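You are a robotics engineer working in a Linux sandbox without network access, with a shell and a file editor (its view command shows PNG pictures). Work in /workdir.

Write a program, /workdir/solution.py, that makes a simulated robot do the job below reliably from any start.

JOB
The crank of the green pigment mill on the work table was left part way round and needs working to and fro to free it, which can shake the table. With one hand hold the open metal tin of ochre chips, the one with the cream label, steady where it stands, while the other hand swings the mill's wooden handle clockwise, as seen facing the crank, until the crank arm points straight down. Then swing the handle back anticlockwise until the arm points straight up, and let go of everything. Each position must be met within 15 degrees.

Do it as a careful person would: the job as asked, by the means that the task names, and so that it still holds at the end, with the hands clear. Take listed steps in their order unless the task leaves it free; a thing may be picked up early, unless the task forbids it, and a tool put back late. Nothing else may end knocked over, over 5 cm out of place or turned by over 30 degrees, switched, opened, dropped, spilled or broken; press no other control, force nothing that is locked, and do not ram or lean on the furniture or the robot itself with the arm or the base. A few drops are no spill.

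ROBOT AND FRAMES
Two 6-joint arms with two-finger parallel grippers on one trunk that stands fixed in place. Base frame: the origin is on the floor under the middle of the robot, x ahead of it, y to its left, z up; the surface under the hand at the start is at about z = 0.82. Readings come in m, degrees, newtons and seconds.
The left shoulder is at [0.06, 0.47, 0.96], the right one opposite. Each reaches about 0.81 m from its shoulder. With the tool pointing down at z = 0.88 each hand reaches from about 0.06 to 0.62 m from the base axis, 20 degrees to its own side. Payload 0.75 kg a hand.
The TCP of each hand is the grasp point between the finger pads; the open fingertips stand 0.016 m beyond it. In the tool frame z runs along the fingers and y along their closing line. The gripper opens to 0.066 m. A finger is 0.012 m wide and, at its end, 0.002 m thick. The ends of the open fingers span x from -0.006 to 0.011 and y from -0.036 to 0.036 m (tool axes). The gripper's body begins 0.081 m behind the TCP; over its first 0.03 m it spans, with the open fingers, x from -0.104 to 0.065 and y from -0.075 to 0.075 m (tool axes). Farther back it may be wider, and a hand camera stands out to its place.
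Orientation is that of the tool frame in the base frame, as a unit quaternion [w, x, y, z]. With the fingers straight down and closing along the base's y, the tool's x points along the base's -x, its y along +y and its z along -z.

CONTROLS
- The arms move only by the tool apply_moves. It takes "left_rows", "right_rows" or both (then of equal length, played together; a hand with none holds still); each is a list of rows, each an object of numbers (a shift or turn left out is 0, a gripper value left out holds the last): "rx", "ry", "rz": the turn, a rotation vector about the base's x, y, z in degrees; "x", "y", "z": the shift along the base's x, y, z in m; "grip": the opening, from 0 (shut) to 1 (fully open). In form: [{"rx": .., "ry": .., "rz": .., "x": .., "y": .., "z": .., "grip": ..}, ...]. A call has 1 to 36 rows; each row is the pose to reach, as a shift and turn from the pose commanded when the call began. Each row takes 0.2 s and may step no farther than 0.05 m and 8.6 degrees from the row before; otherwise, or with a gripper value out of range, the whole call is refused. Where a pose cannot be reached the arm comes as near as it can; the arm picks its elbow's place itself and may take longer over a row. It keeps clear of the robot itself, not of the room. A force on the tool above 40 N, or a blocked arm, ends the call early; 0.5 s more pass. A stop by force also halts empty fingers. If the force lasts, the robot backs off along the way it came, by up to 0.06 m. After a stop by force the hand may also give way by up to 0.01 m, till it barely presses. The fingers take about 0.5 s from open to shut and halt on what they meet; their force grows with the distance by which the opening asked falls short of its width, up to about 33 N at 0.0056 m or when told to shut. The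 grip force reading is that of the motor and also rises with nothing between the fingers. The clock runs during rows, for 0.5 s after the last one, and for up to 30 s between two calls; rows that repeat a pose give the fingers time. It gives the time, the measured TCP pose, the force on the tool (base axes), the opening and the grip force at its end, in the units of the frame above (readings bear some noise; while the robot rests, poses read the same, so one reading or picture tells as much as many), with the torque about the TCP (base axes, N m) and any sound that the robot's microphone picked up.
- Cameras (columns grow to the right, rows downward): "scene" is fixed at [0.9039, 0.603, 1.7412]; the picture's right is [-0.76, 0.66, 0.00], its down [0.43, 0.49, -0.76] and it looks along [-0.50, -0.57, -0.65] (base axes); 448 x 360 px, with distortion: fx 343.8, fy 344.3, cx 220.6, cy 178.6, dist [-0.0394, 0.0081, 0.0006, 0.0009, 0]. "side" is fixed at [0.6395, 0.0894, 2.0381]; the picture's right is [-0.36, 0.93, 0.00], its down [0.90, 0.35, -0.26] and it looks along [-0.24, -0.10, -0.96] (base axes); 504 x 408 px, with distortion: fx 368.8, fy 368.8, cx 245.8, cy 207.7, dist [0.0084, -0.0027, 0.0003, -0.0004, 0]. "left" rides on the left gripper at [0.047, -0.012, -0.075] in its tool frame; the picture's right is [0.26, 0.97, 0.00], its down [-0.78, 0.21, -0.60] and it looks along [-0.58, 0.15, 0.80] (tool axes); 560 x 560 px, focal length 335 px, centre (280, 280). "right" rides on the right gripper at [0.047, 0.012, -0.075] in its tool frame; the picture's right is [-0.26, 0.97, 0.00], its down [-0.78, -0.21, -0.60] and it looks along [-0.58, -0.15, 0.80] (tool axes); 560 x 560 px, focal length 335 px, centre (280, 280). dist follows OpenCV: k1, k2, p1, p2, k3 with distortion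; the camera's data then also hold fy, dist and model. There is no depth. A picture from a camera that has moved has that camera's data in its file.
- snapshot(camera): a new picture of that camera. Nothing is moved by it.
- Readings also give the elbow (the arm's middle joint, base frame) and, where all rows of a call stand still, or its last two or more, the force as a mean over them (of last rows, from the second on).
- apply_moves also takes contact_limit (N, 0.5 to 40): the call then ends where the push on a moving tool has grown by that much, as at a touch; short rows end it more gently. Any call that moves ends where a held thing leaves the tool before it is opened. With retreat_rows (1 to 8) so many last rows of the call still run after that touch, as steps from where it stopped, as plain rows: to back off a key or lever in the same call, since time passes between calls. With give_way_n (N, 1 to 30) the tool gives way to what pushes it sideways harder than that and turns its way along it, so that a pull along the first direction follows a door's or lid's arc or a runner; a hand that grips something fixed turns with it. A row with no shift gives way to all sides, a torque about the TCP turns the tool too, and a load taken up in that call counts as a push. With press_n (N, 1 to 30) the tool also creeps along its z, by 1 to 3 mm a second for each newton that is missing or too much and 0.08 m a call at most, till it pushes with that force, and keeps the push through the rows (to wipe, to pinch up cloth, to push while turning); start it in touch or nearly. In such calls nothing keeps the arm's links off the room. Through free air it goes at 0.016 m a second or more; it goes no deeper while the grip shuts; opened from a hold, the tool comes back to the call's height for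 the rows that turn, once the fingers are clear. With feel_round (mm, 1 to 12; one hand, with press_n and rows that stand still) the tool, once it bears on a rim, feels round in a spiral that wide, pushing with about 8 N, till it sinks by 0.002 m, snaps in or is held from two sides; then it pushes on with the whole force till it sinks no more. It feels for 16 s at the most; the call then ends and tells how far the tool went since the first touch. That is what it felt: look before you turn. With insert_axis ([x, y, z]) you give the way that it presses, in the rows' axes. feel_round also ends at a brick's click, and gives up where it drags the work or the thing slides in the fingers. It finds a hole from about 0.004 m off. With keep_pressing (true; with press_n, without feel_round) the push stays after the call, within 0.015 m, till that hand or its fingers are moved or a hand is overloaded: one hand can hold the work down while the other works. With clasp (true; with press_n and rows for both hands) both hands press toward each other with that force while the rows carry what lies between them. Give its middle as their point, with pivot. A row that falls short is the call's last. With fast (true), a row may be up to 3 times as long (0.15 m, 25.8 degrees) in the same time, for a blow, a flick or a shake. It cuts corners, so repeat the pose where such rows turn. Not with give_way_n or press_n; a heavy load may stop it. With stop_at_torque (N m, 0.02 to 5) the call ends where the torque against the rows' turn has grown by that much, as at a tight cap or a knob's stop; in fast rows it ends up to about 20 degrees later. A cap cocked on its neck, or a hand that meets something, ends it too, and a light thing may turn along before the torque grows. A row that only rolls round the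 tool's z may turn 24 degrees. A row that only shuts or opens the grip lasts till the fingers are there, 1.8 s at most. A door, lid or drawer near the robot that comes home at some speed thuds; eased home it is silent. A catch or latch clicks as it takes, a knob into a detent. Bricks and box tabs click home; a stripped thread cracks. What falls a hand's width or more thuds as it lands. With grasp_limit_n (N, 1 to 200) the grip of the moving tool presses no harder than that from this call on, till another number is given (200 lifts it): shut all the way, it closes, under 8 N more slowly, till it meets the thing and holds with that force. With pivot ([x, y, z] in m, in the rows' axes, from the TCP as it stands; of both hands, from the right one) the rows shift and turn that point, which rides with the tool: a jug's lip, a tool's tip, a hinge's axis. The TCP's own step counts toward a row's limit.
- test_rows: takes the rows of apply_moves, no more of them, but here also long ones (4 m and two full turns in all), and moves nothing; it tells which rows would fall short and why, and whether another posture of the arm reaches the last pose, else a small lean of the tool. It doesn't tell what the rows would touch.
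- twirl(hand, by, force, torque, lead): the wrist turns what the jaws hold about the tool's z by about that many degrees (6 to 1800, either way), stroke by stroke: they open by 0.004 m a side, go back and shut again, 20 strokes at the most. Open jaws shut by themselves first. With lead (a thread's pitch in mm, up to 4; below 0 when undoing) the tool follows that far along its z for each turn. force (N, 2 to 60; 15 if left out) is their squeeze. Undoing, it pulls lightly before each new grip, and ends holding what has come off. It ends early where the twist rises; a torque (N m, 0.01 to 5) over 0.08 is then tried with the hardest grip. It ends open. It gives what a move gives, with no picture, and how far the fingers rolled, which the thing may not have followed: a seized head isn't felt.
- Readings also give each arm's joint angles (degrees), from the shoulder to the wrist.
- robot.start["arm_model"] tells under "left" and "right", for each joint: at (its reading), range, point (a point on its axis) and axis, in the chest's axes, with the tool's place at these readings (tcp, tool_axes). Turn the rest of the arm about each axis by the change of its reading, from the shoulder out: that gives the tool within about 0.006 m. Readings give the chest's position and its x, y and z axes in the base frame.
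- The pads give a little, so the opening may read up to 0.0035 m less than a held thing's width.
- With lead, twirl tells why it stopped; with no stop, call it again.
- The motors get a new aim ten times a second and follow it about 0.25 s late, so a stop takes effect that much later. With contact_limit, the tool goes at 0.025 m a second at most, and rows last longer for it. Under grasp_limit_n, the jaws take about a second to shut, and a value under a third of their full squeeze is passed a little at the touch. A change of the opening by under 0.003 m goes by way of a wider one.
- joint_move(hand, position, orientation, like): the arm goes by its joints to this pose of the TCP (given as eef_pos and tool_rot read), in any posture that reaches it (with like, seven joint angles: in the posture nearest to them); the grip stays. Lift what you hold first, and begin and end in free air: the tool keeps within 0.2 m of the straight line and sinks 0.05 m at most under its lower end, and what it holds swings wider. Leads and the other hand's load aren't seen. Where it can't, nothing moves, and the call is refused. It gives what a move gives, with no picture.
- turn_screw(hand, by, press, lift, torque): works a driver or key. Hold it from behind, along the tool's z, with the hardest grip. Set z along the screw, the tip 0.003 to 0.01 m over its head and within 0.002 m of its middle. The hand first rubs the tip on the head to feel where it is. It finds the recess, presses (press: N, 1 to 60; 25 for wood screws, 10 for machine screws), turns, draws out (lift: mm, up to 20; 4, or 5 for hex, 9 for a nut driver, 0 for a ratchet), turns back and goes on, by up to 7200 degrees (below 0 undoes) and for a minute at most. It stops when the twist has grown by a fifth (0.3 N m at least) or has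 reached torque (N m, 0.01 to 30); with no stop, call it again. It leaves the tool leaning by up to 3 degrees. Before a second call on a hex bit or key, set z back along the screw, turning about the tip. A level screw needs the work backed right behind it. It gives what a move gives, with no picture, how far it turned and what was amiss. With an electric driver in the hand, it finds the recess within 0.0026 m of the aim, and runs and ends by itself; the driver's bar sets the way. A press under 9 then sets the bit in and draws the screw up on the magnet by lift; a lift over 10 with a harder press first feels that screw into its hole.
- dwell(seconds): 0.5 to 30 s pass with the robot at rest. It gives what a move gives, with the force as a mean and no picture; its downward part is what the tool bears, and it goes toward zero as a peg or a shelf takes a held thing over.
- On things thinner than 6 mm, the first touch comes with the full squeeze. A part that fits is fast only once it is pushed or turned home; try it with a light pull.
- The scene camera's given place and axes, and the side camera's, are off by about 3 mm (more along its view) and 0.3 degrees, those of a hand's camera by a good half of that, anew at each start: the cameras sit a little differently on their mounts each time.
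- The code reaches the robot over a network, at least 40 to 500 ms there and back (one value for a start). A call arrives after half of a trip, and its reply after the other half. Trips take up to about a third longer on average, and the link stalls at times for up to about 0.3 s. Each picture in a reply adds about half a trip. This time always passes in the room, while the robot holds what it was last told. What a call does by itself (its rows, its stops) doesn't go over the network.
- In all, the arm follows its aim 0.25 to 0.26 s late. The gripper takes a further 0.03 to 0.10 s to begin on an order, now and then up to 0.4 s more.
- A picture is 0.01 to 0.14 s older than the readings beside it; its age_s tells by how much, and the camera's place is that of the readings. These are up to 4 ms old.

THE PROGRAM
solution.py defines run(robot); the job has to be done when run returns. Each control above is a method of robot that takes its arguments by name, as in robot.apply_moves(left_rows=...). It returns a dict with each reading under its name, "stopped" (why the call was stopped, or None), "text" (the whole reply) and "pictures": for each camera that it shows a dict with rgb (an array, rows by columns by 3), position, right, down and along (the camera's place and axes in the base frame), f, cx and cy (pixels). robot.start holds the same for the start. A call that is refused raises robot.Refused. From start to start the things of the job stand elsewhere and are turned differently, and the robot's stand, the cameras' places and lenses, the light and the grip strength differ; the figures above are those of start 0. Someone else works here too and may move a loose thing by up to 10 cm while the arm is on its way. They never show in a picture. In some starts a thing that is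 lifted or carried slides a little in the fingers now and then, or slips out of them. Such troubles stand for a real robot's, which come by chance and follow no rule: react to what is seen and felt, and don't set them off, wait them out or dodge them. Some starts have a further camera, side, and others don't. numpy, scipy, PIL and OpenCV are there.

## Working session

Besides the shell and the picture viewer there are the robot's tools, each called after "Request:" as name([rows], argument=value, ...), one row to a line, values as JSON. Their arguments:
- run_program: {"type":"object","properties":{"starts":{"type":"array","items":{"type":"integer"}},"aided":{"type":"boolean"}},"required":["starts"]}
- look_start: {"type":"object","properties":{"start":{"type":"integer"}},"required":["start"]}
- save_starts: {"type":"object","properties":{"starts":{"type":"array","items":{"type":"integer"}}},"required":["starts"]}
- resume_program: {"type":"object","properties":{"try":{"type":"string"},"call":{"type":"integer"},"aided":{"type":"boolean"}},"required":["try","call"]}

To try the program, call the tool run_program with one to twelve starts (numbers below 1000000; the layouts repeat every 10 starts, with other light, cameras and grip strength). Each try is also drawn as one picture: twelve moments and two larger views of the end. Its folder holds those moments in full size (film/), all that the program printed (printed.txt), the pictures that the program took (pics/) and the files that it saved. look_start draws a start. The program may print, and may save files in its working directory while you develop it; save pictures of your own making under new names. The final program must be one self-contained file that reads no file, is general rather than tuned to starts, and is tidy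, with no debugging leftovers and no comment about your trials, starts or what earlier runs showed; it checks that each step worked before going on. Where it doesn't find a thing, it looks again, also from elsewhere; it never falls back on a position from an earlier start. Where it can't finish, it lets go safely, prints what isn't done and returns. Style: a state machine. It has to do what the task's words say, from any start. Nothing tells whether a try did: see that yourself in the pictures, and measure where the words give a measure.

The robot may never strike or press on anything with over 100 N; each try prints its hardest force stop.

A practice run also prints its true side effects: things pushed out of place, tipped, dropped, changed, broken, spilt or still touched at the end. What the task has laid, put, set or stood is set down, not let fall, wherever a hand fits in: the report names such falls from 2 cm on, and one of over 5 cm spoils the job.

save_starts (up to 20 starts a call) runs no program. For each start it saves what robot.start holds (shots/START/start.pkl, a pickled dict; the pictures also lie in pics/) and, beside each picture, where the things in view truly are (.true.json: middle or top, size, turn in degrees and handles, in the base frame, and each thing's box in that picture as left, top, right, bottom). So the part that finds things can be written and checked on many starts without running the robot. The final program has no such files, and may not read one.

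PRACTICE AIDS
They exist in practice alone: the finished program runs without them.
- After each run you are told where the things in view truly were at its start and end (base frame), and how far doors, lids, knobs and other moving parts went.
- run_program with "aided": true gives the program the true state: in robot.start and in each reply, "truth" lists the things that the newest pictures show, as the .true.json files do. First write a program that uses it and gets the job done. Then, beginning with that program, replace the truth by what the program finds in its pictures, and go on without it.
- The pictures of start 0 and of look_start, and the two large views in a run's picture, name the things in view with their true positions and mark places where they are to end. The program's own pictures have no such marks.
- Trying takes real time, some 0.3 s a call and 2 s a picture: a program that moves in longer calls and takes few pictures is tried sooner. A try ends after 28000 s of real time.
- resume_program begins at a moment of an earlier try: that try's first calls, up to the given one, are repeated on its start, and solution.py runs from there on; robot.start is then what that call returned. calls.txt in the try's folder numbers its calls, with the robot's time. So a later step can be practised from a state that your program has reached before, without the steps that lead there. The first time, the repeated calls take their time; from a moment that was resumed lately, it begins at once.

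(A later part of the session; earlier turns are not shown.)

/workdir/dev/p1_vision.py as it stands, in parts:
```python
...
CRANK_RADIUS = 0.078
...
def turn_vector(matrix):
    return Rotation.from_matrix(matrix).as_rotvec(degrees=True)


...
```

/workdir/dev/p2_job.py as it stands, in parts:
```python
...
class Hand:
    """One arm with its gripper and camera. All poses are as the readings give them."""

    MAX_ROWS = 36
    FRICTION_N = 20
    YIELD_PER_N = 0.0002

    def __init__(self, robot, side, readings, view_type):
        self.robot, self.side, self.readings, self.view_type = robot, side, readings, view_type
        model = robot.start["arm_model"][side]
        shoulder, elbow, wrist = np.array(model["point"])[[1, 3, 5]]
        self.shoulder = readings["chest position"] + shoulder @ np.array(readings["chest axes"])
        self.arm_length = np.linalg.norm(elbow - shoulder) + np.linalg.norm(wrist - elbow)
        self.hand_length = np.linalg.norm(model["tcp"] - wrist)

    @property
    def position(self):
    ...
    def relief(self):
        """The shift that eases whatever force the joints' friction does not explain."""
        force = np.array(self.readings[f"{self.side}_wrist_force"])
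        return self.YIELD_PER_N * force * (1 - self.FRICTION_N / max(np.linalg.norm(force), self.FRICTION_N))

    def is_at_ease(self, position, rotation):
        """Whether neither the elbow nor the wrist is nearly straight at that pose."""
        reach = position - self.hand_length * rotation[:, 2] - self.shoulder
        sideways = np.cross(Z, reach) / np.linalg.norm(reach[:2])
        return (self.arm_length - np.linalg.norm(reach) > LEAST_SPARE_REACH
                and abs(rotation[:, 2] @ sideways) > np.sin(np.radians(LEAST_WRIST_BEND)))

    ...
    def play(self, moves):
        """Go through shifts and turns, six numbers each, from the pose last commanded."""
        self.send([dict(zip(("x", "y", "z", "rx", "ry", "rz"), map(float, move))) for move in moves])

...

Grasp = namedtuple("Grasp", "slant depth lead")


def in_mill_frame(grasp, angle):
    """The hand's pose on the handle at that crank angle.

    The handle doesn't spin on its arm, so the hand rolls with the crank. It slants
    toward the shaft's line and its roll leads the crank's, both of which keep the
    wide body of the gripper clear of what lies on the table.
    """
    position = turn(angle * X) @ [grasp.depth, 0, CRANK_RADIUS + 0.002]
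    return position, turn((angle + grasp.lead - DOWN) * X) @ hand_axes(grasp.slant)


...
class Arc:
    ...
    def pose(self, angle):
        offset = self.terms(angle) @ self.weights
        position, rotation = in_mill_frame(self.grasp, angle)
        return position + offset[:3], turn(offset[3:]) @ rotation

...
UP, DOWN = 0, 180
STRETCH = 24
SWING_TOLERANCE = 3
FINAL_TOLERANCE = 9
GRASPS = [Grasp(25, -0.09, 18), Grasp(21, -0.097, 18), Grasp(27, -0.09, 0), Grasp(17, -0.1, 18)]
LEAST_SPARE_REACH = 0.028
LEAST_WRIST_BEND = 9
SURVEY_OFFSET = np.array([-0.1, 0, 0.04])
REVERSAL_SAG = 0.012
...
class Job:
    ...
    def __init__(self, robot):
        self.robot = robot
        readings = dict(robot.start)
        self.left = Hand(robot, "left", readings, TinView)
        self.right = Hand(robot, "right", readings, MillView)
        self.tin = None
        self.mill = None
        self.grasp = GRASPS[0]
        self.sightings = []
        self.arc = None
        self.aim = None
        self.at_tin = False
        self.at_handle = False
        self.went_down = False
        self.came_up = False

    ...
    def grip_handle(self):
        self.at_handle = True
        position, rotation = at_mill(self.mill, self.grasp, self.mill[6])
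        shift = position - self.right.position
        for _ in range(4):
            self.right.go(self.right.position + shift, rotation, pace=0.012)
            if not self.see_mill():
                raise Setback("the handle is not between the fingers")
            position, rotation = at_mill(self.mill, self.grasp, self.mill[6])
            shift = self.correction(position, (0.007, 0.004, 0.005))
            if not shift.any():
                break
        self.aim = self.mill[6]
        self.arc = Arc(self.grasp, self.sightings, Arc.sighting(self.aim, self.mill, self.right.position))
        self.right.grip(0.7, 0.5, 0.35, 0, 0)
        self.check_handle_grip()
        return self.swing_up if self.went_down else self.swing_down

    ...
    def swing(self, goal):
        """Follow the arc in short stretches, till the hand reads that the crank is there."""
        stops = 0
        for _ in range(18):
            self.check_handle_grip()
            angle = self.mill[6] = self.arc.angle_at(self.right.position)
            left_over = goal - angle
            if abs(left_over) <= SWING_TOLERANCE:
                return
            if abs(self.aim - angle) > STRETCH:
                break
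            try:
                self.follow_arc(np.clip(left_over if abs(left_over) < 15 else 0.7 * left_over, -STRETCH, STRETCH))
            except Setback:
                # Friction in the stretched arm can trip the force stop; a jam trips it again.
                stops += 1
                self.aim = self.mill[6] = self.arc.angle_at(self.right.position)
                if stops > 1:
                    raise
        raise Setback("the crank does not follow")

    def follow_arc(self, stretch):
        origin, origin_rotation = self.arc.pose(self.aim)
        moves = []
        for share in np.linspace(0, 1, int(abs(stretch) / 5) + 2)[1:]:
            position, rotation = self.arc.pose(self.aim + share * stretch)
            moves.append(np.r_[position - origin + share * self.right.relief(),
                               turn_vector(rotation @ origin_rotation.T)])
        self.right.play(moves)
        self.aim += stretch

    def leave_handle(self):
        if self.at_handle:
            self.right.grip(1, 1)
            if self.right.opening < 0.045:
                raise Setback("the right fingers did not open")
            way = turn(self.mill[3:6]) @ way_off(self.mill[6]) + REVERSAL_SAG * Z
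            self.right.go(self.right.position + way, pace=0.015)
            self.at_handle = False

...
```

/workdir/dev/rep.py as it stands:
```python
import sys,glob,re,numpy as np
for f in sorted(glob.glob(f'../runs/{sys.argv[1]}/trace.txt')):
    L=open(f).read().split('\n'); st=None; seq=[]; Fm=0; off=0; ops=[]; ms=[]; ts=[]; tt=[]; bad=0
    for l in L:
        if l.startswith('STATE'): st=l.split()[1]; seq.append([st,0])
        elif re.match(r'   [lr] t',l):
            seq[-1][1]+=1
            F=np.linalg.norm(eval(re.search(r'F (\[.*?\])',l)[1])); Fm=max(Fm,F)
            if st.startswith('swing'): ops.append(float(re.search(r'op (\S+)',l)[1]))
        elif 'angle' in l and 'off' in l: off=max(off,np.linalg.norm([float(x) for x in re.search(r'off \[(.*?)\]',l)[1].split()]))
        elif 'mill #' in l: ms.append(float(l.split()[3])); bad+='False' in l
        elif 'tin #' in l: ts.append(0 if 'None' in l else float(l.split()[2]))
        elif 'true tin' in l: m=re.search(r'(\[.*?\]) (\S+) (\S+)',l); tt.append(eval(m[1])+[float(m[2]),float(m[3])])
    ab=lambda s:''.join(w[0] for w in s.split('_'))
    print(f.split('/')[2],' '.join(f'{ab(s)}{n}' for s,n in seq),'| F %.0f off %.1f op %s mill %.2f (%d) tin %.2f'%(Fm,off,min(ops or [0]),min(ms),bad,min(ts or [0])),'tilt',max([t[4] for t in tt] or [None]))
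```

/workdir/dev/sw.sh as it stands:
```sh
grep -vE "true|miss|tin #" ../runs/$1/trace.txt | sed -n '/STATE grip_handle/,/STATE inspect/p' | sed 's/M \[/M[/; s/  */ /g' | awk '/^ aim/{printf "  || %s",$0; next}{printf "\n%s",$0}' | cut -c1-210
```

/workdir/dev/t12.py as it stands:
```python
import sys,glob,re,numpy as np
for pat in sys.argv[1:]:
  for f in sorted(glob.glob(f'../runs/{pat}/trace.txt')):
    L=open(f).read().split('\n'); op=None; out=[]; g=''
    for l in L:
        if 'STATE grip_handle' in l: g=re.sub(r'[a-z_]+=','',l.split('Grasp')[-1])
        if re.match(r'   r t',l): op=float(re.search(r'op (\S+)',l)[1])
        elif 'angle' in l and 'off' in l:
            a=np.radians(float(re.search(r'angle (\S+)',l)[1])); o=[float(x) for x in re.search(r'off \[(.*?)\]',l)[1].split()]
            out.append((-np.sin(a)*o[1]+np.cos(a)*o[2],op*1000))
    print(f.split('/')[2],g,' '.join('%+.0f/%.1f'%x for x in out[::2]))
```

```bash
cd /workdir/dev; cp p2_job.py p2_v13.bak; cp p1_vision.py p1_v13.bak; python3 - <<'EOF'
s=open('p2_job.py').read()
def rep(a,b):
    global s
    assert s.count(a)==1,(a,s.count(a))
    s=s.replace(a,b)
rep("[grasp.depth, 0, CRANK_RADIUS + 0.002]","[grasp.depth, 0, GRIP_RADIUS]")
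rep('''Grasp = namedtuple("Grasp", "slant depth lead")
''','''Grasp = namedtuple("Grasp", "slant depth lead")
GRIP_RADIUS = CRANK_RADIUS - 0.002
''')
rep('''    YIELD_PER_N = 0.0002
''','''    YIELD_PER_N = 0.0002
    LEAST_SPARE_REACH = 0.028
    LEAST_WRIST_BEND = 9
''')
rep('''LEAST_SPARE_REACH = 0.028
LEAST_WRIST_BEND = 9
SURVEY''','SURVEY')
rep("> LEAST_SPARE_REACH","> self.LEAST_SPARE_REACH")
rep("np.radians(LEAST_WRIST_BEND)","np.radians(self.LEAST_WRIST_BEND)")
rep('''STRETCH = 24
''','''STRETCH = 24
MOST_LAG = 42
''')
rep('''        self.aim = None
''','''        self.aim = None
        self.roll = None
''')
rep('''        self.aim = self.mill[6]
        self.arc''','''        self.aim = self.roll = self.mill[6]
        self.arc''')
rep('''            if abs(self.aim - angle) > STRETCH:
                break
            try:
                self.follow_arc(np.clip(left_over if abs(left_over) < 15 else 0.7 * left_over, -STRETCH, STRETCH))
''','''            if abs(self.aim - angle) > MOST_LAG:
                break
            stretch = np.clip(left_over if abs(left_over) < 15 else 0.7 * left_over, -STRETCH, STRETCH)
            try:
                self.follow_arc(self.aim + stretch, angle + stretch)
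''')
rep("self.aim = self.mill[6] = self.arc.angle_at","self.aim = self.roll = self.mill[6] = self.arc.angle_at")
a=s.index("    def follow_arc"); b=s.index("    def leave_handle")
s=s[:a]+'''    def follow_arc(self, aim, roll):
        """The soft joints need the place aimed ahead of the crank, while the roll keeps in step with it."""
        origin, origin_rotation = self.arc.pose(self.aim)[0], self.arc.pose(self.roll)[1]
        rows = int(max(abs(aim - self.aim), abs(roll - self.roll)) / 5) + 1
        moves = []
        for share in np.linspace(0, 1, rows + 1)[1:]:
            position = self.arc.pose(self.aim + share * (aim - self.aim))[0] + share * self.right.relief()
            rotation = self.arc.pose(self.roll + share * (roll - self.roll))[1]
            moves.append(np.r_[position - origin, turn_vector(rotation @ origin_rotation.T)])
        self.right.play(moves)
        self.aim, self.roll = aim, roll

'''+s[b:]
open('p2_job.py','w').write(s)
EOF
cat p1_vision.py p2_job.py p3_dev.py > ../solution.py; python3 -c "import ast;ast.parse(open('../solution.py').read())"
```

```text
(no output)
```

Request:
run_program(starts=[119,109,6,9,8,104,100,102], aided=true)

```text
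start 119: the program ran to its end; ended at 93 s after 64 calls; force stops 0; side effects: none; picture: runs/014_start119/film.png
truly, at the start (base frame, m): ochre tin middle [0.368, 0.271, 0.862], turned -91.0 degrees; mill crank middle [0.776, -0.25, 1.032], turned to 45.0 degrees (shut 0.0, open 360.0)
truly, at the end (base frame, m): ochre tin middle [0.368, 0.272, 0.862], turned -92.0 degrees; mill crank middle [0.776, -0.209, 1.049], turned to -0.8 degrees (shut 0.0, open 360.0); mortar middle [0.65, -0.096, 0.865], turned -90.0 degrees; pestle middle [0.61, -0.276, 0.839], turned -78.0 degrees; kitchen scale tare button middle [0.576, 0.134, 0.839], slid to -0.0 (shut 0.0, open 0.002); kitchen scale middle [0.665, 0.184, 0.829], turned -93.0 degrees; teaspoon middle [0.66, 0.039, 0.827], turned 2.0 degrees
truly, parts that move: mill crank turns from 0 (shut) to 360 (open) degrees: 45 at the start, -0.8 to 180 on the way, -0.8 at the end; kitchen scale tare button slides from 0 (shut) to 2 (open) mm: -0 at the start, -0 to -0 on the way, -0 at the end; paper drawer slides from 0 (shut) to 360 (open) mm: 0 at the start, 0 to 0 on the way, 0 at the end
Done.

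start 109: the program ran to its end; ended at 99 s after 63 calls; force stops 0; side effects: none; picture: runs/014_start109/film.png
truly, at the start (base frame, m): ochre tin middle [0.368, 0.271, 0.862], turned -91.0 degrees; mill crank middle [0.776, -0.25, 1.032], turned to 45.0 degrees (shut 0.0, open 360.0)
truly, at the end (base frame, m): ochre tin middle [0.368, 0.271, 0.862], turned -92.0 degrees; mill crank middle [0.776, -0.211, 1.049], turned to 0.7 degrees (shut 0.0, open 360.0); mortar middle [0.65, -0.096, 0.865], turned -90.0 degrees; pestle middle [0.61, -0.276, 0.839], turned -78.0 degrees; kitchen scale tare button middle [0.576, 0.134, 0.839], slid to -0.0 (shut 0.0, open 0.002); kitchen scale middle [0.665, 0.184, 0.829], turned -93.0 degrees; teaspoon middle [0.66, 0.039, 0.827], turned 2.0 degrees
truly, parts that move: mill crank turns from 0 (shut) to 360 (open) degrees: 45 at the start, 0.7 to 180.5 on the way, 0.7 at the end; kitchen scale tare button slides from 0 (shut) to 2 (open) mm: -0 at the start, -0 to -0 on the way, -0 at the end; paper drawer slides from 0 (shut) to 360 (open) mm: 0 at the start, 0 to 0 on the way, 0 at the end
Done.

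start 6: the program ran to its end; ended at 91 s after 66 calls; force stops 1, the hardest at 40 N; side effects: none; picture: runs/014_start6/film.png
truly, at the start (base frame, m): ochre tin middle [0.397, 0.154, 0.862], turned 173.0 degrees; mill crank middle [0.776, -0.25, 1.032], turned to 45.0 degrees (shut 0.0, open 360.0); pestle middle [0.516, -0.23, 0.839], turned -78.0 degrees; mortar middle [0.556, -0.05, 0.865], turned -90.0 degrees
truly, at the end (base frame, m): ochre tin middle [0.396, 0.153, 0.862], turned 172.0 degrees; mill crank middle [0.776, -0.211, 1.049], turned to 1.5 degrees (shut 0.0, open 360.0); kitchen scale tare button middle [0.482, 0.18, 0.839], slid to -0.0 (shut 0.0, open 0.002); pestle middle [0.516, -0.23, 0.839], turned -78.0 degrees; mortar middle [0.556, -0.05, 0.865], turned -90.0 degrees; kitchen scale middle [0.571, 0.23, 0.829], turned -93.0 degrees; teaspoon middle [0.566, 0.085, 0.827], turned 2.0 degrees
truly, parts that move: mill crank turns from 0 (shut) to 360 (open) degrees: 45 at the start, 1.5 to 174.6 on the way, 1.5 at the end; kitchen scale tare button slides from 0 (shut) to 2 (open) mm: -0 at the start, -0 to -0 on the way, -0 at the end; paper drawer slides from 0 (shut) to 360 (open) mm: 0 at the start, 0 to 0 on the way, 0 at the end
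Done.

start 9: the program ran to its end; ended at 108 s after 68 calls; force stops 1, the hardest at 40 N; side effects: none; picture: runs/014_start9/film.png
truly, at the start (base frame, m): ochre tin middle [0.368, 0.271, 0.862], turned -91.0 degrees; mill crank middle [0.776, -0.25, 1.032], turned to 45.0 degrees (shut 0.0, open 360.0)
truly, at the end (base frame, m): ochre tin middle [0.365, 0.271, 0.862], turned -87.0 degrees; mill crank middle [0.776, -0.212, 1.049], turned to 1.6 degrees (shut 0.0, open 360.0); mortar middle [0.65, -0.096, 0.865], turned -90.0 degrees; pestle middle [0.61, -0.276, 0.839], turned -78.0 degrees; kitchen scale tare button middle [0.576, 0.134, 0.839], slid to -0.0 (shut 0.0, open 0.002); kitchen scale middle [0.665, 0.184, 0.829], turned -93.0 degrees; teaspoon middle [0.66, 0.039, 0.827], turned 2.0 degrees
truly, parts that move: mill crank turns from 0 (shut) to 360 (open) degrees: 45 at the start, 1.6 to 177.7 on the way, 1.6 at the end; kitchen scale tare button slides from 0 (shut) to 2 (open) mm: -0 at the start, -0 to -0 on the way, -0 at the end; paper drawer slides from 0 (shut) to 360 (open) mm: 0 at the start, 0 to 0 on the way, 0 at the end
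Done.

start 8: the program ran to its end; ended at 94 s after 62 calls; force stops 0; side effects: none; picture: runs/014_start8/film.png
truly, at the start (base frame, m): ochre tin middle [0.384, 0.25, 0.862], turned 94.0 degrees; mill crank middle [0.726, -0.2, 1.032], turned to 45.0 degrees (shut 0.0, open 360.0); kitchen scale tare button middle [0.526, 0.277, 0.839], slid to -0.0 (shut 0.0, open 0.002)
truly, at the end (base frame, m): ochre tin middle [0.385, 0.251, 0.862], turned 93.0 degrees; mill crank middle [0.726, -0.16, 1.049], turned to 0.0 degrees (shut 0.0, open 360.0); kitchen scale tare button middle [0.526, 0.277, 0.839], slid to -0.0 (shut 0.0, open 0.002); pestle middle [0.56, -0.133, 0.839], turned -78.0 degrees; mortar middle [0.6, 0.047, 0.865], turned -90.0 degrees; kitchen scale middle [0.615, 0.327, 0.829], turned -93.0 degrees; teaspoon middle [0.61, 0.182, 0.827], turned 2.0 degrees; paper drawer middle [0.46, 0.2, 0.703], slid to 0.0 (shut 0.0, open 0.36)
truly, parts that move: mill crank turns from 0 (shut) to 360 (open) degrees: 45 at the start, 0 to 178.5 on the way, 0 at the end; kitchen scale tare button slides from 0 (shut) to 2 (open) mm: -0 at the start, -0 to -0 on the way, -0 at the end; paper drawer slides from 0 (shut) to 360 (open) mm: 0 at the start, 0 to 0 on the way, 0 at the end
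Done.

start 104: the program ran to its end; ended at 88 s after 64 calls; force stops 0; side effects: none; picture: runs/014_start104/film.png
truly, at the start (base frame, m): ochre tin middle [0.285, 0.183, 0.862], turned 98.0 degrees; mill crank middle [0.726, -0.4, 1.032], turned to 45.0 degrees (shut 0.0, open 360.0); pestle middle [0.507, -0.38, 0.839], turned -78.0 degrees; pigment jar middle [0.56, 0.463, 0.843], turned 85.0 degrees; pigment jar middle [0.551, 0.548, 0.843], turned -35.0 degrees; mortar middle [0.547, -0.2, 0.865], turned -90.0 degrees; pigment jar middle [0.594, 0.51, 0.843], turned -70.0 degrees
truly, at the end (base frame, m): ochre tin middle [0.28, 0.182, 0.862], turned 102.0 degrees; mill crank middle [0.726, -0.358, 1.049], turned to -1.8 degrees (shut 0.0, open 360.0); pestle middle [0.507, -0.38, 0.839], turned -78.0 degrees; mortar middle [0.547, -0.2, 0.865], turned -90.0 degrees; kitchen scale tare button middle [0.473, 0.03, 0.839], slid to -0.0 (shut 0.0, open 0.002); kitchen scale middle [0.562, 0.08, 0.829], turned -93.0 degrees; teaspoon middle [0.557, -0.065, 0.827], turned 2.0 degrees
truly, parts that move: mill crank turns from 0 (shut) to 360 (open) degrees: 45 at the start, -1.8 to 179.2 on the way, -1.8 at the end; kitchen scale tare button slides from 0 (shut) to 2 (open) mm: -0 at the start, -0 to -0 on the way, -0 at the end
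Done.

start 100: the program ran to its end; ended at 86 s after 63 calls; force stops 0; side effects: none; picture: runs/014_start100/film.png
truly, at the start (base frame, m): ochre tin middle [0.343, 0.271, 0.862], turned 39.0 degrees; mill crank middle [0.726, -0.3, 1.032], turned to 45.0 degrees (shut 0.0, open 360.0); pigment jar middle [0.56, 0.563, 0.843], turned 85.0 degrees; pestle middle [0.56, -0.154, 0.839], turned -78.0 degrees; pigment jar middle [0.598, 0.521, 0.843], turned 170.0 degrees
truly, at the end (base frame, m): ochre tin middle [0.34, 0.27, 0.862], turned 41.0 degrees; mill crank middle [0.726, -0.261, 1.049], turned to 0.9 degrees (shut 0.0, open 360.0); kitchen scale tare button middle [0.526, 0.256, 0.839], slid to -0.0 (shut 0.0, open 0.002); pestle middle [0.56, -0.154, 0.839], turned -78.0 degrees; kitchen scale middle [0.615, 0.306, 0.829], turned -93.0 degrees; teaspoon middle [0.61, 0.161, 0.827], turned 2.0 degrees; mortar middle [0.6, 0.026, 0.865], turned -90.0 degrees
truly, parts that move: mill crank turns from 0 (shut) to 360 (open) degrees: 45 at the start, 0.9 to 181.5 on the way, 0.9 at the end; kitchen scale tare button slides from 0 (shut) to 2 (open) mm: -0 at the start, -0 to -0 on the way, -0 at the end
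Done.

start 102: the program ran to its end; ended at 104 s after 63 calls; force stops 0; side effects: none; picture: runs/014_start102/film.png
truly, at the start (base frame, m): ochre tin middle [0.347, 0.208, 0.862], turned -97.0 degrees; mill crank middle [0.726, -0.25, 1.032], turned to 45.0 degrees (shut 0.0, open 360.0); pestle middle [0.47, -0.23, 0.839], turned -78.0 degrees; mortar middle [0.51, -0.05, 0.865], turned -90.0 degrees
truly, at the end (base frame, m): ochre tin middle [0.344, 0.206, 0.862], turned -95.0 degrees; mill crank middle [0.726, -0.212, 1.049], turned to 1.5 degrees (shut 0.0, open 360.0); kitchen scale tare button middle [0.436, 0.179, 0.839], slid to -0.0 (shut 0.0, open 0.002); pestle middle [0.47, -0.23, 0.839], turned -78.0 degrees; mortar middle [0.51, -0.05, 0.865], turned -90.0 degrees; kitchen scale middle [0.525, 0.23, 0.829], turned -93.0 degrees; teaspoon middle [0.52, 0.085, 0.827], turned 2.0 degrees
truly, parts that move: mill crank turns from 0 (shut) to 360 (open) degrees: 45 at the start, 1.5 to 177.3 on the way, 1.5 at the end; kitchen scale tare button slides from 0 (shut) to 2 (open) mm: -0 at the start, -0 to -0 on the way, -0 at the end
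Done.
```

```bash
cd /workdir/dev; python3 rep.py '014*'; python3 t12.py '014*'; grep -c MOVED ../runs/014*/trace.txt; for s in 014_start6 014_start9; do echo; echo == $s; bash sw.sh $s | sed 's/M\[[^]]*\]//'; grep -n -i "stop" ../runs/$s/calls.txt; done
```

```text
014_start100 fm1 cg1 ss5 ft1 hot3 pt2 luwh3 gh3 sd8 su9 ic3 f4 | F 34 off 11.5 op 0.0193 mill 0.71 (0) tin 0.71 tilt 2.0
014_start102 fm1 cg1 ss5 ft1 hot3 pt3 luwh3 gh3 sd7 su8 ic3 f4 | F 31 off 5.4 op 0.0225 mill 0.73 (0) tin 0.78 tilt 2.0
014_start104 fm1 cg1 ss5 ft1 hot3 pt3 luwh3 gh2 sd9 su9 ic3 f4 | F 22 off 9.9 op 0.0199 mill 0.73 (0) tin 0.80 tilt 0.0
014_start109 fm1 cg1 ss5 ft1 hot3 pt3 luwh2 gh3 sd8 su9 ic3 f4 | F 37 off 7.6 op 0.0227 mill 0.74 (0) tin 0.81 tilt 0.0
014_start119 fm1 cg1 ss5 ft1 hot3 pt3 luwh3 gh3 sd7 su9 ic3 f4 | F 31 off 14.5 op 0.0192 mill 0.63 (0) tin 0.80 tilt 2.0
014_start6 fm1 cg1 ss5 ft1 hot4 pt3 luwh3 gh2 sd7 su11 ic3 f4 | F 33 off 8.8 op 0.02 mill 0.67 (0) tin 0.73 tilt 0.0
014_start8 fm1 cg1 ss6 ft1 hot3 pt2 luwh3 gh2 sd7 su9 ic3 f4 | F 31 off 4.9 op 0.0228 mill 0.69 (2) tin 0.78 tilt 2.0
014_start9 fm1 cg1 ss5 ft1 hot3 pt3 luwh3 gh3 sd8 su12 ic3 f4 | F 38 off 9.5 op 0.0205 mill 0.76 (0) tin 0.73 tilt 1.0
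014_start100 (25, -0.09, 18) -1/22.8 -2/22.8 +3/22.8 +2/22.8 +3/22.8 +4/22.8 +4/22.5 +5/22.3 +9/20.2 +11/19.3
014_start102 (25, -0.09, 18) -3/22.5 -5/22.5 -5/22.7 -4/22.5 -3/22.5 -4/22.5 -3/22.5 -1/22.5 -0/22.5
014_start104 (27, -0.09, 0) +1/22.6 +1/22.6 +5/22.2 +8/21.7 +9/21.7 +10/21.3 +7/20.5 +6/20.3 +7/19.9 +8/19.9
014_start109 (17, -0.1, 18) -4/22.7 -5/22.7 +1/22.7 +1/22.7 +1/23.0 +1/22.7 +2/23.0 +0/23.2 -2/22.7 -4/22.7
014_start119 (17, -0.1, 18) +1/22.7 +0/22.7 +2/22.7 +4/22.7 +4/22.7 +6/21.3 +8/20.6 +7/21.0 +10/19.2
014_start6 (21, -0.097, 18) -1/22.6 -4/22.6 -2/22.6 -1/22.6 -0/22.6 +1/21.7 +1/21.2 +2/20.6 +6/20.3 +8/20.0 +8/20.0
014_start8 (25, -0.09, 18) -3/22.8 -5/22.8 -2/22.8 -2/22.8 -1/22.8 -1/22.8 +0/22.8 +1/22.8 +2/22.8
014_start9 (17, -0.1, 18) -1/22.4 -2/22.4 +3/22.8 +4/22.8 +4/22.8 +6/22.1 +6/21.5 +7/21.1 +6/20.8 +7/20.8 +8/20.5 +9/20.5
../runs/014_start100/trace.txt:2
../runs/014_start102/trace.txt:2
../runs/014_start104/trace.txt:2
../runs/014_start109/trace.txt:2
../runs/014_start119/trace.txt:2
../runs/014_start6/trace.txt:2
../runs/014_start8/trace.txt:2
../runs/014_start9/trace.txt:2

== 014_start6

STATE grip_handle Grasp(slant=21, depth=-0.097, lead=18)
 r t 46.7 p [0.7365, -0.2651, 1.0442] F [-24.2, -12.9, 2.0]  op 0.0661 0.1 q [ 29 51 0 56 -116 54 5] 
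 mill #18 True 0.73 [0.8 0.7 0.7 0.9 0.7 0.8 0. ] [ 833. -210. 991.] [ 0.8 0.2 0.5 44.9]
 r t 49.6 p [0.7378, -0.2655, 1.0425] F [-8.6, -2.0, 2.7]  op 0.0226 33.1 q [ 29 52 0 55 -115 53 4] 
STATE swing_down  ||  aim 44.9 angle 46.0 off [ 1.5 0.8 -0.5] [47.1]
 r t 51.6 p [0.7383, -0.2823, 1.0134] F [12.3, 10.6, 0.2]  op 0.0226 32.7 q [ 28 51 0 56 -105 52 22]   ||  aim 68.9 angle 71.5 off [ 1.3 2.5 -0.8] [72.6]
 r t 53.5 p [0.7383, -0.2843, 0.9764] F [8.7, 9.0, 0.3]  op 0.0226 32.6 q [ 27 51 0 58 -94 46 39]   ||  aim 92.9 angle 100.5 off [0.8 4. 0.4] [101.1]
 r t 55.5 p [0.7374, -0.2699, 0.9439] F [25.3, 13.6, 0.0]  op 0.0226 33.0 q [ 26 49 0 61 -86 36 59]   ||  aim 116.9 angle 129.5 off [-0.2 2.7 2.6] [128.6]
 r t 57.4 p [0.7373, -0.2511, 0.9252] F [23.5, 13.6, 0.3]  op 0.0226 33.6 q [ 25 49 0 63 -81 25 82]   ||  aim 140.9 angle 150.0 off [-0.1 0.8 1.6] [148.0]
 r t 59.1 p [0.7373, -0.2338, 0.9175] F [-4.1, 1.9, 3.9]  op 0.0226 33.4 q [ 24 49 0 63 -82 19 100]   ||  aim 161.9 angle 164.5 off [0.2 0.2 1.3] [162.0]
 r t 60.4 p [0.738, -0.2258, 0.9152] F [-22.9, -8.8, 9.5]  op 0.0226 33.3 q [ 25 50 0 62 -81 19 105]   ||  aim 172.8 angle 170.5 off [1. 0.4 0.8] [167.7]
 r t 61.5 p [0.738, -0.2169, 0.9136] F [-24.1, -12.2, 9.0]  op 0.0226 32.6 q [ 25 51 0 61 -82 18 110]   ||  aim 182.3 angle 177.5 off [ 1.2 -0.2 0.2] [174.3]
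STATE swing_up  ||  aim 182.3 angle 177.5 off [ 1.2 -0.2 0.2] [174.3]
 r t 64.0 p [0.7376, -0.2398, 0.9172] F [-1.9, -2.4, 0.3]  op 0.022 32.5 q [ 26 51 0 61 -80 27 83]   ||  aim 158.3 angle 160.0 off [ 0.4 0. -0.8] [157.5]
 r t 65.8 p [0.7373, -0.2578, 0.9264] F [28.0, 15.9, 0.0]  op 0.0217 32.7 q [ 26 50 0 61 -83 32 69]   ||  aim 134.3 angle 145.0 off [-0.1 -0.2 -0.8] [143.1]
 r t 67.5 p [0.7371, -0.2733, 0.9406] F [-0.7, 5.3, -0.1]  op 0.0215 33.1 q [ 26 50 0 60 -84 37 55]   ||  aim 110.3 angle 129.5 off [-0.5 -0.7 -0.7] [128.2]
 r t 69.3 p [0.7377, -0.286, 0.9632] F [-26.4, -9.0, -1.7]  op 0.0212 32.6 q [ 26 50 0 58 -86 43 41]   ||  aim 86.3 angle 110.0 off [ 0.2 -0.8 -0.6] [109.7]
 r t 70.8 p [0.7388, -0.2918, 0.9875] F [10.9, 7.1, 1.2]  op 0.0206 32.8 q [ 27 50 0 56 -89 47 32]   ||  aim 86.3 angle 92.0 off [ 1.4 -2.5 0.3] [91.2]  ||  aim 92.0 angle 92.0 off [ 1.4 -2
 r t 72.7 p [0.7384, -0.2889, 1.0155] F [-27.1, -15.4, 0.1]  op 0.0203 33.5 q [ 28 51 0 54 -98 52 16]   ||  aim 68.0 angle 71.5 off [ 1.4 -4.1 1.3] [71.6]
 r t 74.5 p [0.7385, -0.2764, 1.0406] F [-21.1, -16.8, 0.0]  op 0.0203 33.1 q [ 29 52 0 52 -107 54 3]   ||  aim 44.0 angle 52.0 off [ 2. -4.6 3.7] [52.3]
 r t 76.2 p [0.7388, -0.2547, 1.0607] F [-26.8, -18.9, 0.6]  op 0.0203 33.1 q [ 30 54 0 49 -116 56 -12]   ||  aim 20.0 angle 32.0 off [ 2.9 -3.3 6. ] [31.9]
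 r t 77.9 p [0.7385, -0.2318, 1.0712] F [-10.5, -14.3, 2.9]  op 0.02 33.3 q [ 30 56 0 48 -125 55 -23]   ||  aim -2.4 angle 15.0 off [ 3.1 -1.7 7.6] [14.5]
 r t 79.2 p [0.7386, -0.2222, 1.0731] F [-19.7, -20.7, 4.3]  op 0.02 32.9 q [ 30 57 0 46 -126 55 -28]   ||  aim -12.9 angle 8.5 off [ 3.4 -0.7 7.7] [7.6]
 r t 80.3 p [0.7386, -0.2141, 1.0741] F [-16.7, -20.6, 6.5]  op 0.02 32.7 q [ 31 58 0 46 -129 54 -31]   ||  aim -21.4 angle 3.0 off [ 3.6 -0. 8. ] [2.1]
STATE inspect_crank

== 014_start9

STATE grip_handle Grasp(slant=17, depth=-0.1, lead=18)
 r t 52.6 p [0.7292, -0.2285, 1.0611] F [-19.1, -8.5, 1.9]  op 0.066 0.1 q [ 30 49 0 58 -122 50 6] 
 mill #17 True 0.77 [0.8 0.6 0.7 0.8 0.8 0.8 0. ] [ 828. -182. 1005.] [-3.8 -2.9 2.6 45. ]
 r t 54.8 p [0.7311, -0.2334, 1.0579] F [-11.7, -6.6, 3.9]  op 0.066 0.1 q [ 30 50 0 58 -122 50 6] 
 mill #18 True 0.77 [0.8 0.7 0.7 0.9 0.7 0.8 0. ] [ 828. -181. 1005.] [-3.8 -2.9 2.6 45. ]
 r t 58.2 p [0.7315, -0.2346, 1.0569] F [-1.2, -0.3, 3.6]  op 0.0224 32.9 q [ 30 50 0 58 -122 50 6] 
STATE swing_down  ||  aim 45.0 angle 44.5 off [ 3.8 0.8 -0.5] [45.2]
 r t 60.1 p [0.7337, -0.2539, 1.0284] F [13.4, 8.7, -0.1]  op 0.0228 33.5 q [ 29 50 0 60 -116 50 25]   ||  aim 69.0 angle 71.0 off [ 3.2 2.2 -0.3] [71.0]
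 r t 62.2 p [0.7354, -0.2593, 0.9907] F [10.3, 8.0, 0.6]  op 0.0224 33.5 q [ 28 50 0 61 -107 45 45]   ||  aim 93.0 angle 100.0 off [2.9 2. 0. ] [99.6]
 r t 64.4 p [0.7353, -0.247, 0.9551] F [15.9, 9.3, 0.0]  op 0.0224 33.5 q [ 28 50 0 63 -102 36 69]   ||  aim 117.0 angle 129.0 off [2.4 0. 0.1] [128.0]
 r t 66.5 p [0.7345, -0.2295, 0.9341] F [21.6, 11.9, 0.0]  op 0.0228 32.6 q [ 27 50 0 64 -102 28 96]   ||  aim 141.0 angle 148.5 off [ 2.2 -1.3 -2.7] [147.5]
 r t 68.4 p [0.7338, -0.216, 0.9263] F [-12.0, -7.2, 5.0]  op 0.0224 32.6 q [ 27 50 0 65 -105 23 116]   ||  aim 163.0 angle 160.0 off [ 2.3 -1.5 -3.2] [158.8]
 r t 69.9 p [0.734, -0.2027, 0.9212] F [-27.2, -14.0, 7.3]  op 0.0228 33.7 q [ 28 51 0 63 -104 23 121]   ||  aim 177.0 angle 169.5 off [ 3.3 -0.5 -4.3] [168.8]
 r t 71.4 p [0.7337, -0.1935, 0.9197] F [-19.3, -13.6, 6.9]  op 0.0228 33.0 q [ 28 52 0 62 -105 23 128]   ||  aim 187.5 angle 176.0 off [ 3.6 0. -4.2] [175.4]
 r t 72.5 p [0.7336, -0.1908, 0.9194] F [-19.9, -16.0, 6.0]  op 0.0228 33.1 q [ 28 52 0 61 -104 23 127]   ||  aim 191.5 angle 178.0 off [ 3.7 0. -4.2] [177.4]
STATE swing_up  ||  aim 191.5 angle 178.0 off [ 3.7 0. -4.2] [177.4]
 r t 75.6 p [0.7338, -0.2095, 0.9214] F [19.7, 5.8, 0.3]  op 0.0221 32.7 q [ 29 52 0 61 -100 29 98]   ||  aim 167.5 angle 165.0 off [ 2.7 -1.4 -5.7] [164.0]
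 r t 77.5 p [0.7337, -0.2282, 0.9294] F [34.7, 15.3, 0.3]  op 0.0218 33.0 q [ 28 51 0 63 -102 32 86]   ||  aim 143.5 angle 151.5 off [ 1.6 -3.5 -5.3] [149.5]
 r t 79.4 p [0.7342, -0.2443, 0.9421] F [23.8, 12.4, -0.3]  op 0.0215 32.8 q [ 28 50 0 64 -101 35 72]   ||  aim 119.5 angle 137.0 off [ 1.4 -4.2 -4.7] [135.4]
 r t 81.3 p [0.7346, -0.256, 0.9572] F [-13.0, -3.8, -3.3]  op 0.0215 33.1 q [ 28 49 0 63 -100 38 56]   ||  aim 95.5 angle 124.0 off [ 1.6 -5.2 -3.3] [122.4]
 r t 83.5 p [0.7351, -0.2649, 0.9753] F [0.8, 2.9, 1.3]  op 0.0211 32.8 q [ 28 49 0 61 -98 43 41]   ||  aim 95.5 angle 110.0 off [ 2.3 -6.4 -2.3] [108.9]  ||  aim 110.0 angle 110.0 off [ 2
 r t 85.4 p [0.7339, -0.2681, 1.0038] F [-18.6, -11.1, 0.2]  op 0.0208 33.8 q [ 28 49 0 60 -106 48 24]   ||  aim 86.0 angle 90.5 off [ 1.9 -6.3 0.4] [89.9]
 r t 87.3 p [0.7328, -0.2616, 1.0331] F [-27.3, -15.3, 0.1]  op 0.0208 33.7 q [ 29 50 0 58 -112 52 8]   ||  aim 62.0 angle 70.0 off [ 2.4 -6. 3.1] [69.7]
 r t 89.3 p [0.731, -0.2445, 1.0588] F [-18.4, -15.2, 0.7]  op 0.0208 33.3 q [ 30 50 0 57 -120 53 -6]   ||  aim 38.0 angle 48.5 off [ 2.9 -5.1 5. ] [49.0]
 r t 91.2 p [0.7289, -0.2184, 1.0772] F [-27.1, -18.0, 1.1]  op 0.0205 33.0 q [ 31 52 0 54 -128 53 -22]   ||  aim 14.0 angle 27.0 off [ 3.3 -2.9 7.1] [27.2]
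 r t 92.8 p [0.7272, -0.1984, 1.0836] F [-13.5, -15.3, 3.9]  op 0.0205 32.5 q [ 31 53 0 54 -135 52 -32]   ||  aim -4.9 angle 13.0 off [ 3.3 -1.1 8.1] [12.9]
 r t 94.3 p [0.7264, -0.1851, 1.0851] F [-18.2, -17.0, 5.5]  op 0.0205 32.4 q [ 31 54 0 52 -138 52 -39]   ||  aim -17.9 angle 4.0 off [3.5 0. 8.4] [4.1]
 r t 95.4 p [0.7263, -0.1827, 1.0855] F [-18.5, -19.9, 5.9]  op 0.0205 32.4 q [ 32 54 0 52 -138 51 -40]   ||  aim -21.9 angle 2.5 off [3.5 0.4 8.8] [2.3]
STATE inspect_crank
```

```bash
cd /workdir/dev; cp p2_job.py p2_v14.bak; python3 - <<'EOF'
s=open('p2_job.py').read()
def rep(a,b):
    global s
    assert s.count(a)==1,(a,s.count(a))
    s=s.replace(a,b)
rep('''        self.roll = None
''','')
rep("self.aim = self.roll = self.mill[6]\n","self.aim = self.mill[6]\n")
rep("self.follow_arc(self.aim + stretch, angle + stretch)","self.follow_arc(stretch)")
rep("self.aim = self.roll = self.mill[6] = self.arc.angle_at","self.aim = self.mill[6] = self.arc.angle_at")
a=s.index("    def follow_arc"); b=s.index("    def leave_handle")
o=open('p2_v13.bak').read()
s=s[:a]+o[o.index("    def follow_arc"):o.index("    def leave_handle")]+s[b:]
open('p2_job.py','w').write(s)
EOF
cat p1_vision.py p2_job.py p3_dev.py > ../solution.py; diff p2_v13.bak p2_job.py
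```

```text
14a15,16
>     LEAST_SPARE_REACH = 0.028
>     LEAST_WRIST_BEND = 9
45,46c47,48
<         return (self.arm_length - np.linalg.norm(reach) > LEAST_SPARE_REACH
<                 and abs(rotation[:, 2] @ sideways) > np.sin(np.radians(LEAST_WRIST_BEND)))
---
>         return (self.arm_length - np.linalg.norm(reach) > self.LEAST_SPARE_REACH
>                 and abs(rotation[:, 2] @ sideways) > np.sin(np.radians(self.LEAST_WRIST_BEND)))
81a84
> GRIP_RADIUS = CRANK_RADIUS - 0.002
91c94
<     position = turn(angle * X) @ [grasp.depth, 0, CRANK_RADIUS + 0.002]
---
>     position = turn(angle * X) @ [grasp.depth, 0, GRIP_RADIUS]
143a147
> MOST_LAG = 42
147,148d150
< LEAST_SPARE_REACH = 0.028
< LEAST_WRIST_BEND = 9
417c419
<             if abs(self.aim - angle) > STRETCH:
---
>             if abs(self.aim - angle) > MOST_LAG:
418a421
>             stretch = np.clip(left_over if abs(left_over) < 15 else 0.7 * left_over, -STRETCH, STRETCH)
420c423
<                 self.follow_arc(np.clip(left_over if abs(left_over) < 15 else 0.7 * left_over, -STRETCH, STRETCH))
---
>                 self.follow_arc(stretch)
```

Request:
run_program(starts=[119,109,6,9,8,104,100,102], aided=true)

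```text
start 119: the program ran to its end; ended at 92 s after 64 calls; force stops 0; side effects: none; picture: runs/015_start119/film.png
truly, at the start (base frame, m): ochre tin middle [0.368, 0.271, 0.862], turned -91.0 degrees; mill crank middle [0.776, -0.25, 1.032], turned to 45.0 degrees (shut 0.0, open 360.0)
truly, at the end (base frame, m): ochre tin middle [0.369, 0.271, 0.862], turned -93.0 degrees; mill crank middle [0.776, -0.211, 1.049], turned to 0.8 degrees (shut 0.0, open 360.0); mortar middle [0.65, -0.096, 0.865], turned -90.0 degrees; pestle middle [0.61, -0.276, 0.839], turned -78.0 degrees; kitchen scale tare button middle [0.576, 0.134, 0.839], slid to -0.0 (shut 0.0, open 0.002); kitchen scale middle [0.665, 0.184, 0.829], turned -93.0 degrees; teaspoon middle [0.66, 0.039, 0.827], turned 2.0 degrees
truly, parts that move: mill crank turns from 0 (shut) to 360 (open) degrees: 45 at the start, 0.8 to 181.4 on the way, 0.8 at the end; kitchen scale tare button slides from 0 (shut) to 2 (open) mm: -0 at the start, -0 to -0 on the way, -0 at the end; paper drawer slides from 0 (shut) to 360 (open) mm: 0 at the start, 0 to 0 on the way, 0 at the end
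Done.

start 109: the program ran to its end; ended at 104 s after 64 calls; force stops 1, the hardest at 40 N; side effects: none; picture: runs/015_start109/film.png
truly, at the start (base frame, m): ochre tin middle [0.368, 0.271, 0.862], turned -91.0 degrees; mill crank middle [0.776, -0.25, 1.032], turned to 45.0 degrees (shut 0.0, open 360.0)
truly, at the end (base frame, m): ochre tin middle [0.368, 0.271, 0.862], turned -90.0 degrees; mill crank middle [0.776, -0.209, 1.049], turned to -0.7 degrees (shut 0.0, open 360.0); mortar middle [0.65, -0.096, 0.865], turned -90.0 degrees; pestle middle [0.61, -0.276, 0.839], turned -78.0 degrees; kitchen scale tare button middle [0.576, 0.134, 0.839], slid to -0.0 (shut 0.0, open 0.002); kitchen scale middle [0.665, 0.184, 0.829], turned -93.0 degrees; teaspoon middle [0.66, 0.039, 0.827], turned 2.0 degrees
truly, parts that move: mill crank turns from 0 (shut) to 360 (open) degrees: 45 at the start, -0.7 to 182.6 on the way, -0.7 at the end; kitchen scale tare button slides from 0 (shut) to 2 (open) mm: -0 at the start, -0 to -0 on the way, -0 at the end; paper drawer slides from 0 (shut) to 360 (open) mm: 0 at the start, 0 to 0 on the way, 0 at the end
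Done.

start 6: the program ran to its end; ended at 93 s after 66 calls; force stops 1, the hardest at 40 N; side effects: none; picture: runs/015_start6/film.png
truly, at the start (base frame, m): ochre tin middle [0.397, 0.154, 0.862], turned 173.0 degrees; mill crank middle [0.776, -0.25, 1.032], turned to 45.0 degrees (shut 0.0, open 360.0); pestle middle [0.516, -0.23, 0.839], turned -78.0 degrees; mortar middle [0.556, -0.05, 0.865], turned -90.0 degrees
truly, at the end (base frame, m): ochre tin middle [0.396, 0.152, 0.862], turned 173.0 degrees; mill crank middle [0.776, -0.21, 1.049], turned to 0.2 degrees (shut 0.0, open 360.0); kitchen scale tare button middle [0.482, 0.18, 0.839], slid to -0.0 (shut 0.0, open 0.002); pestle middle [0.516, -0.23, 0.839], turned -78.0 degrees; mortar middle [0.556, -0.05, 0.865], turned -90.0 degrees; kitchen scale middle [0.571, 0.23, 0.829], turned -93.0 degrees; teaspoon middle [0.566, 0.085, 0.827], turned 2.0 degrees
truly, parts that move: mill crank turns from 0 (shut) to 360 (open) degrees: 45 at the start, 0.2 to 175 on the way, 0.2 at the end; kitchen scale tare button slides from 0 (shut) to 2 (open) mm: -0 at the start, -0 to -0 on the way, -0 at the end; paper drawer slides from 0 (shut) to 360 (open) mm: 0 at the start, 0 to 0 on the way, 0 at the end
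Done.

start 9: the program ran to its end; ended at 102 s after 62 calls; force stops 1, the hardest at 40 N; side effects: none; picture: runs/015_start9/film.png
truly, at the start (base frame, m): ochre tin middle [0.368, 0.271, 0.862], turned -91.0 degrees; mill crank middle [0.776, -0.25, 1.032], turned to 45.0 degrees (shut 0.0, open 360.0)
truly, at the end (base frame, m): ochre tin middle [0.367, 0.271, 0.862], turned -89.0 degrees; mill crank middle [0.776, -0.212, 1.049], turned to 1.6 degrees (shut 0.0, open 360.0); mortar middle [0.65, -0.096, 0.865], turned -90.0 degrees; pestle middle [0.61, -0.276, 0.839], turned -78.0 degrees; kitchen scale tare button middle [0.576, 0.134, 0.839], slid to -0.0 (shut 0.0, open 0.002); kitchen scale middle [0.665, 0.184, 0.829], turned -93.0 degrees; teaspoon middle [0.66, 0.039, 0.827], turned 2.0 degrees
truly, parts that move: mill crank turns from 0 (shut) to 360 (open) degrees: 45 at the start, 1.6 to 180.5 on the way, 1.6 at the end; kitchen scale tare button slides from 0 (shut) to 2 (open) mm: -0 at the start, -0 to -0 on the way, -0 at the end; paper drawer slides from 0 (shut) to 360 (open) mm: 0 at the start, 0 to 0 on the way, 0 at the end
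Done.

start 8: the program ran to its end; ended at 90 s after 58 calls; force stops 0; side effects: none; picture: runs/015_start8/film.png
truly, at the start (base frame, m): ochre tin middle [0.384, 0.25, 0.862], turned 94.0 degrees; mill crank middle [0.726, -0.2, 1.032], turned to 45.0 degrees (shut 0.0, open 360.0); kitchen scale tare button middle [0.526, 0.277, 0.839], slid to -0.0 (shut 0.0, open 0.002)
truly, at the end (base frame, m): ochre tin middle [0.385, 0.25, 0.862], turned 93.0 degrees; mill crank middle [0.726, -0.161, 1.049], turned to 1.4 degrees (shut 0.0, open 360.0); kitchen scale tare button middle [0.526, 0.277, 0.839], slid to -0.0 (shut 0.0, open 0.002); pestle middle [0.56, -0.133, 0.839], turned -78.0 degrees; mortar middle [0.6, 0.047, 0.865], turned -90.0 degrees; kitchen scale middle [0.615, 0.327, 0.829], turned -93.0 degrees; teaspoon middle [0.61, 0.182, 0.827], turned 2.0 degrees; paper drawer middle [0.46, 0.2, 0.703], slid to 0.0 (shut 0.0, open 0.36)
truly, parts that move: mill crank turns from 0 (shut) to 360 (open) degrees: 45 at the start, 1.4 to 177.6 on the way, 1.4 at the end; kitchen scale tare button slides from 0 (shut) to 2 (open) mm: -0 at the start, -0 to -0 on the way, -0 at the end; paper drawer slides from 0 (shut) to 360 (open) mm: 0 at the start, 0 to 0 on the way, 0 at the end
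Done.

start 104: the program ran to its end; ended at 85 s after 60 calls; force stops 0; side effects: none; picture: runs/015_start104/film.png
truly, at the start (base frame, m): ochre tin middle [0.285, 0.183, 0.862], turned 98.0 degrees; mill crank middle [0.726, -0.4, 1.032], turned to 45.0 degrees (shut 0.0, open 360.0); pestle middle [0.507, -0.38, 0.839], turned -78.0 degrees; pigment jar middle [0.56, 0.463, 0.843], turned 85.0 degrees; pigment jar middle [0.551, 0.548, 0.843], turned -35.0 degrees; mortar middle [0.547, -0.2, 0.865], turned -90.0 degrees; pigment jar middle [0.594, 0.51, 0.843], turned -70.0 degrees
truly, at the end (base frame, m): ochre tin middle [0.28, 0.183, 0.862], turned 101.0 degrees; mill crank middle [0.726, -0.359, 1.049], turned to -0.7 degrees (shut 0.0, open 360.0); pestle middle [0.507, -0.38, 0.839], turned -78.0 degrees; mortar middle [0.547, -0.2, 0.865], turned -90.0 degrees; kitchen scale tare button middle [0.473, 0.03, 0.839], slid to -0.0 (shut 0.0, open 0.002); kitchen scale middle [0.562, 0.08, 0.829], turned -93.0 degrees; teaspoon middle [0.557, -0.065, 0.827], turned 2.0 degrees
truly, parts that move: mill crank turns from 0 (shut) to 360 (open) degrees: 45 at the start, -0.7 to 178.7 on the way, -0.7 at the end; kitchen scale tare button slides from 0 (shut) to 2 (open) mm: -0 at the start, -0 to -0 on the way, -0 at the end
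Done.

start 100: the program ran to its end; ended at 86 s after 62 calls; force stops 0; side effects: none; picture: runs/015_start100/film.png
truly, at the start (base frame, m): ochre tin middle [0.343, 0.271, 0.862], turned 39.0 degrees; mill crank middle [0.726, -0.3, 1.032], turned to 45.0 degrees (shut 0.0, open 360.0); pigment jar middle [0.56, 0.563, 0.843], turned 85.0 degrees; pestle middle [0.56, -0.154, 0.839], turned -78.0 degrees; pigment jar middle [0.598, 0.521, 0.843], turned 170.0 degrees
truly, at the end (base frame, m): ochre tin middle [0.34, 0.27, 0.862], turned 41.0 degrees; mill crank middle [0.726, -0.26, 1.049], turned to -0.4 degrees (shut 0.0, open 360.0); kitchen scale tare button middle [0.526, 0.256, 0.839], slid to -0.0 (shut 0.0, open 0.002); pestle middle [0.56, -0.154, 0.839], turned -78.0 degrees; kitchen scale middle [0.615, 0.306, 0.829], turned -93.0 degrees; mortar middle [0.6, 0.026, 0.865], turned -90.0 degrees; teaspoon middle [0.61, 0.161, 0.827], turned 2.0 degrees
truly, parts that move: mill crank turns from 0 (shut) to 360 (open) degrees: 45 at the start, -0.4 to 180.8 on the way, -0.4 at the end; kitchen scale tare button slides from 0 (shut) to 2 (open) mm: -0 at the start, -0 to -0 on the way, -0 at the end
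Done.

start 102: the program ran to its end; ended at 102 s after 63 calls; force stops 0; side effects: none; picture: runs/015_start102/film.png
truly, at the start (base frame, m): ochre tin middle [0.347, 0.208, 0.862], turned -97.0 degrees; mill crank middle [0.726, -0.25, 1.032], turned to 45.0 degrees (shut 0.0, open 360.0); pestle middle [0.47, -0.23, 0.839], turned -78.0 degrees; mortar middle [0.51, -0.05, 0.865], turned -90.0 degrees
truly, at the end (base frame, m): ochre tin middle [0.344, 0.206, 0.862], turned -93.0 degrees; mill crank middle [0.726, -0.21, 1.049], turned to -0.1 degrees (shut 0.0, open 360.0); kitchen scale tare button middle [0.436, 0.179, 0.839], slid to -0.0 (shut 0.0, open 0.002); pestle middle [0.47, -0.23, 0.839], turned -78.0 degrees; mortar middle [0.51, -0.05, 0.865], turned -90.0 degrees; kitchen scale middle [0.525, 0.23, 0.829], turned -93.0 degrees; teaspoon middle [0.52, 0.085, 0.827], turned 2.0 degrees
truly, parts that move: mill crank turns from 0 (shut) to 360 (open) degrees: 45 at the start, -0.1 to 178.6 on the way, -0.1 at the end; kitchen scale tare button slides from 0 (shut) to 2 (open) mm: -0 at the start, -0 to -0 on the way, -0 at the end
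Done.
```

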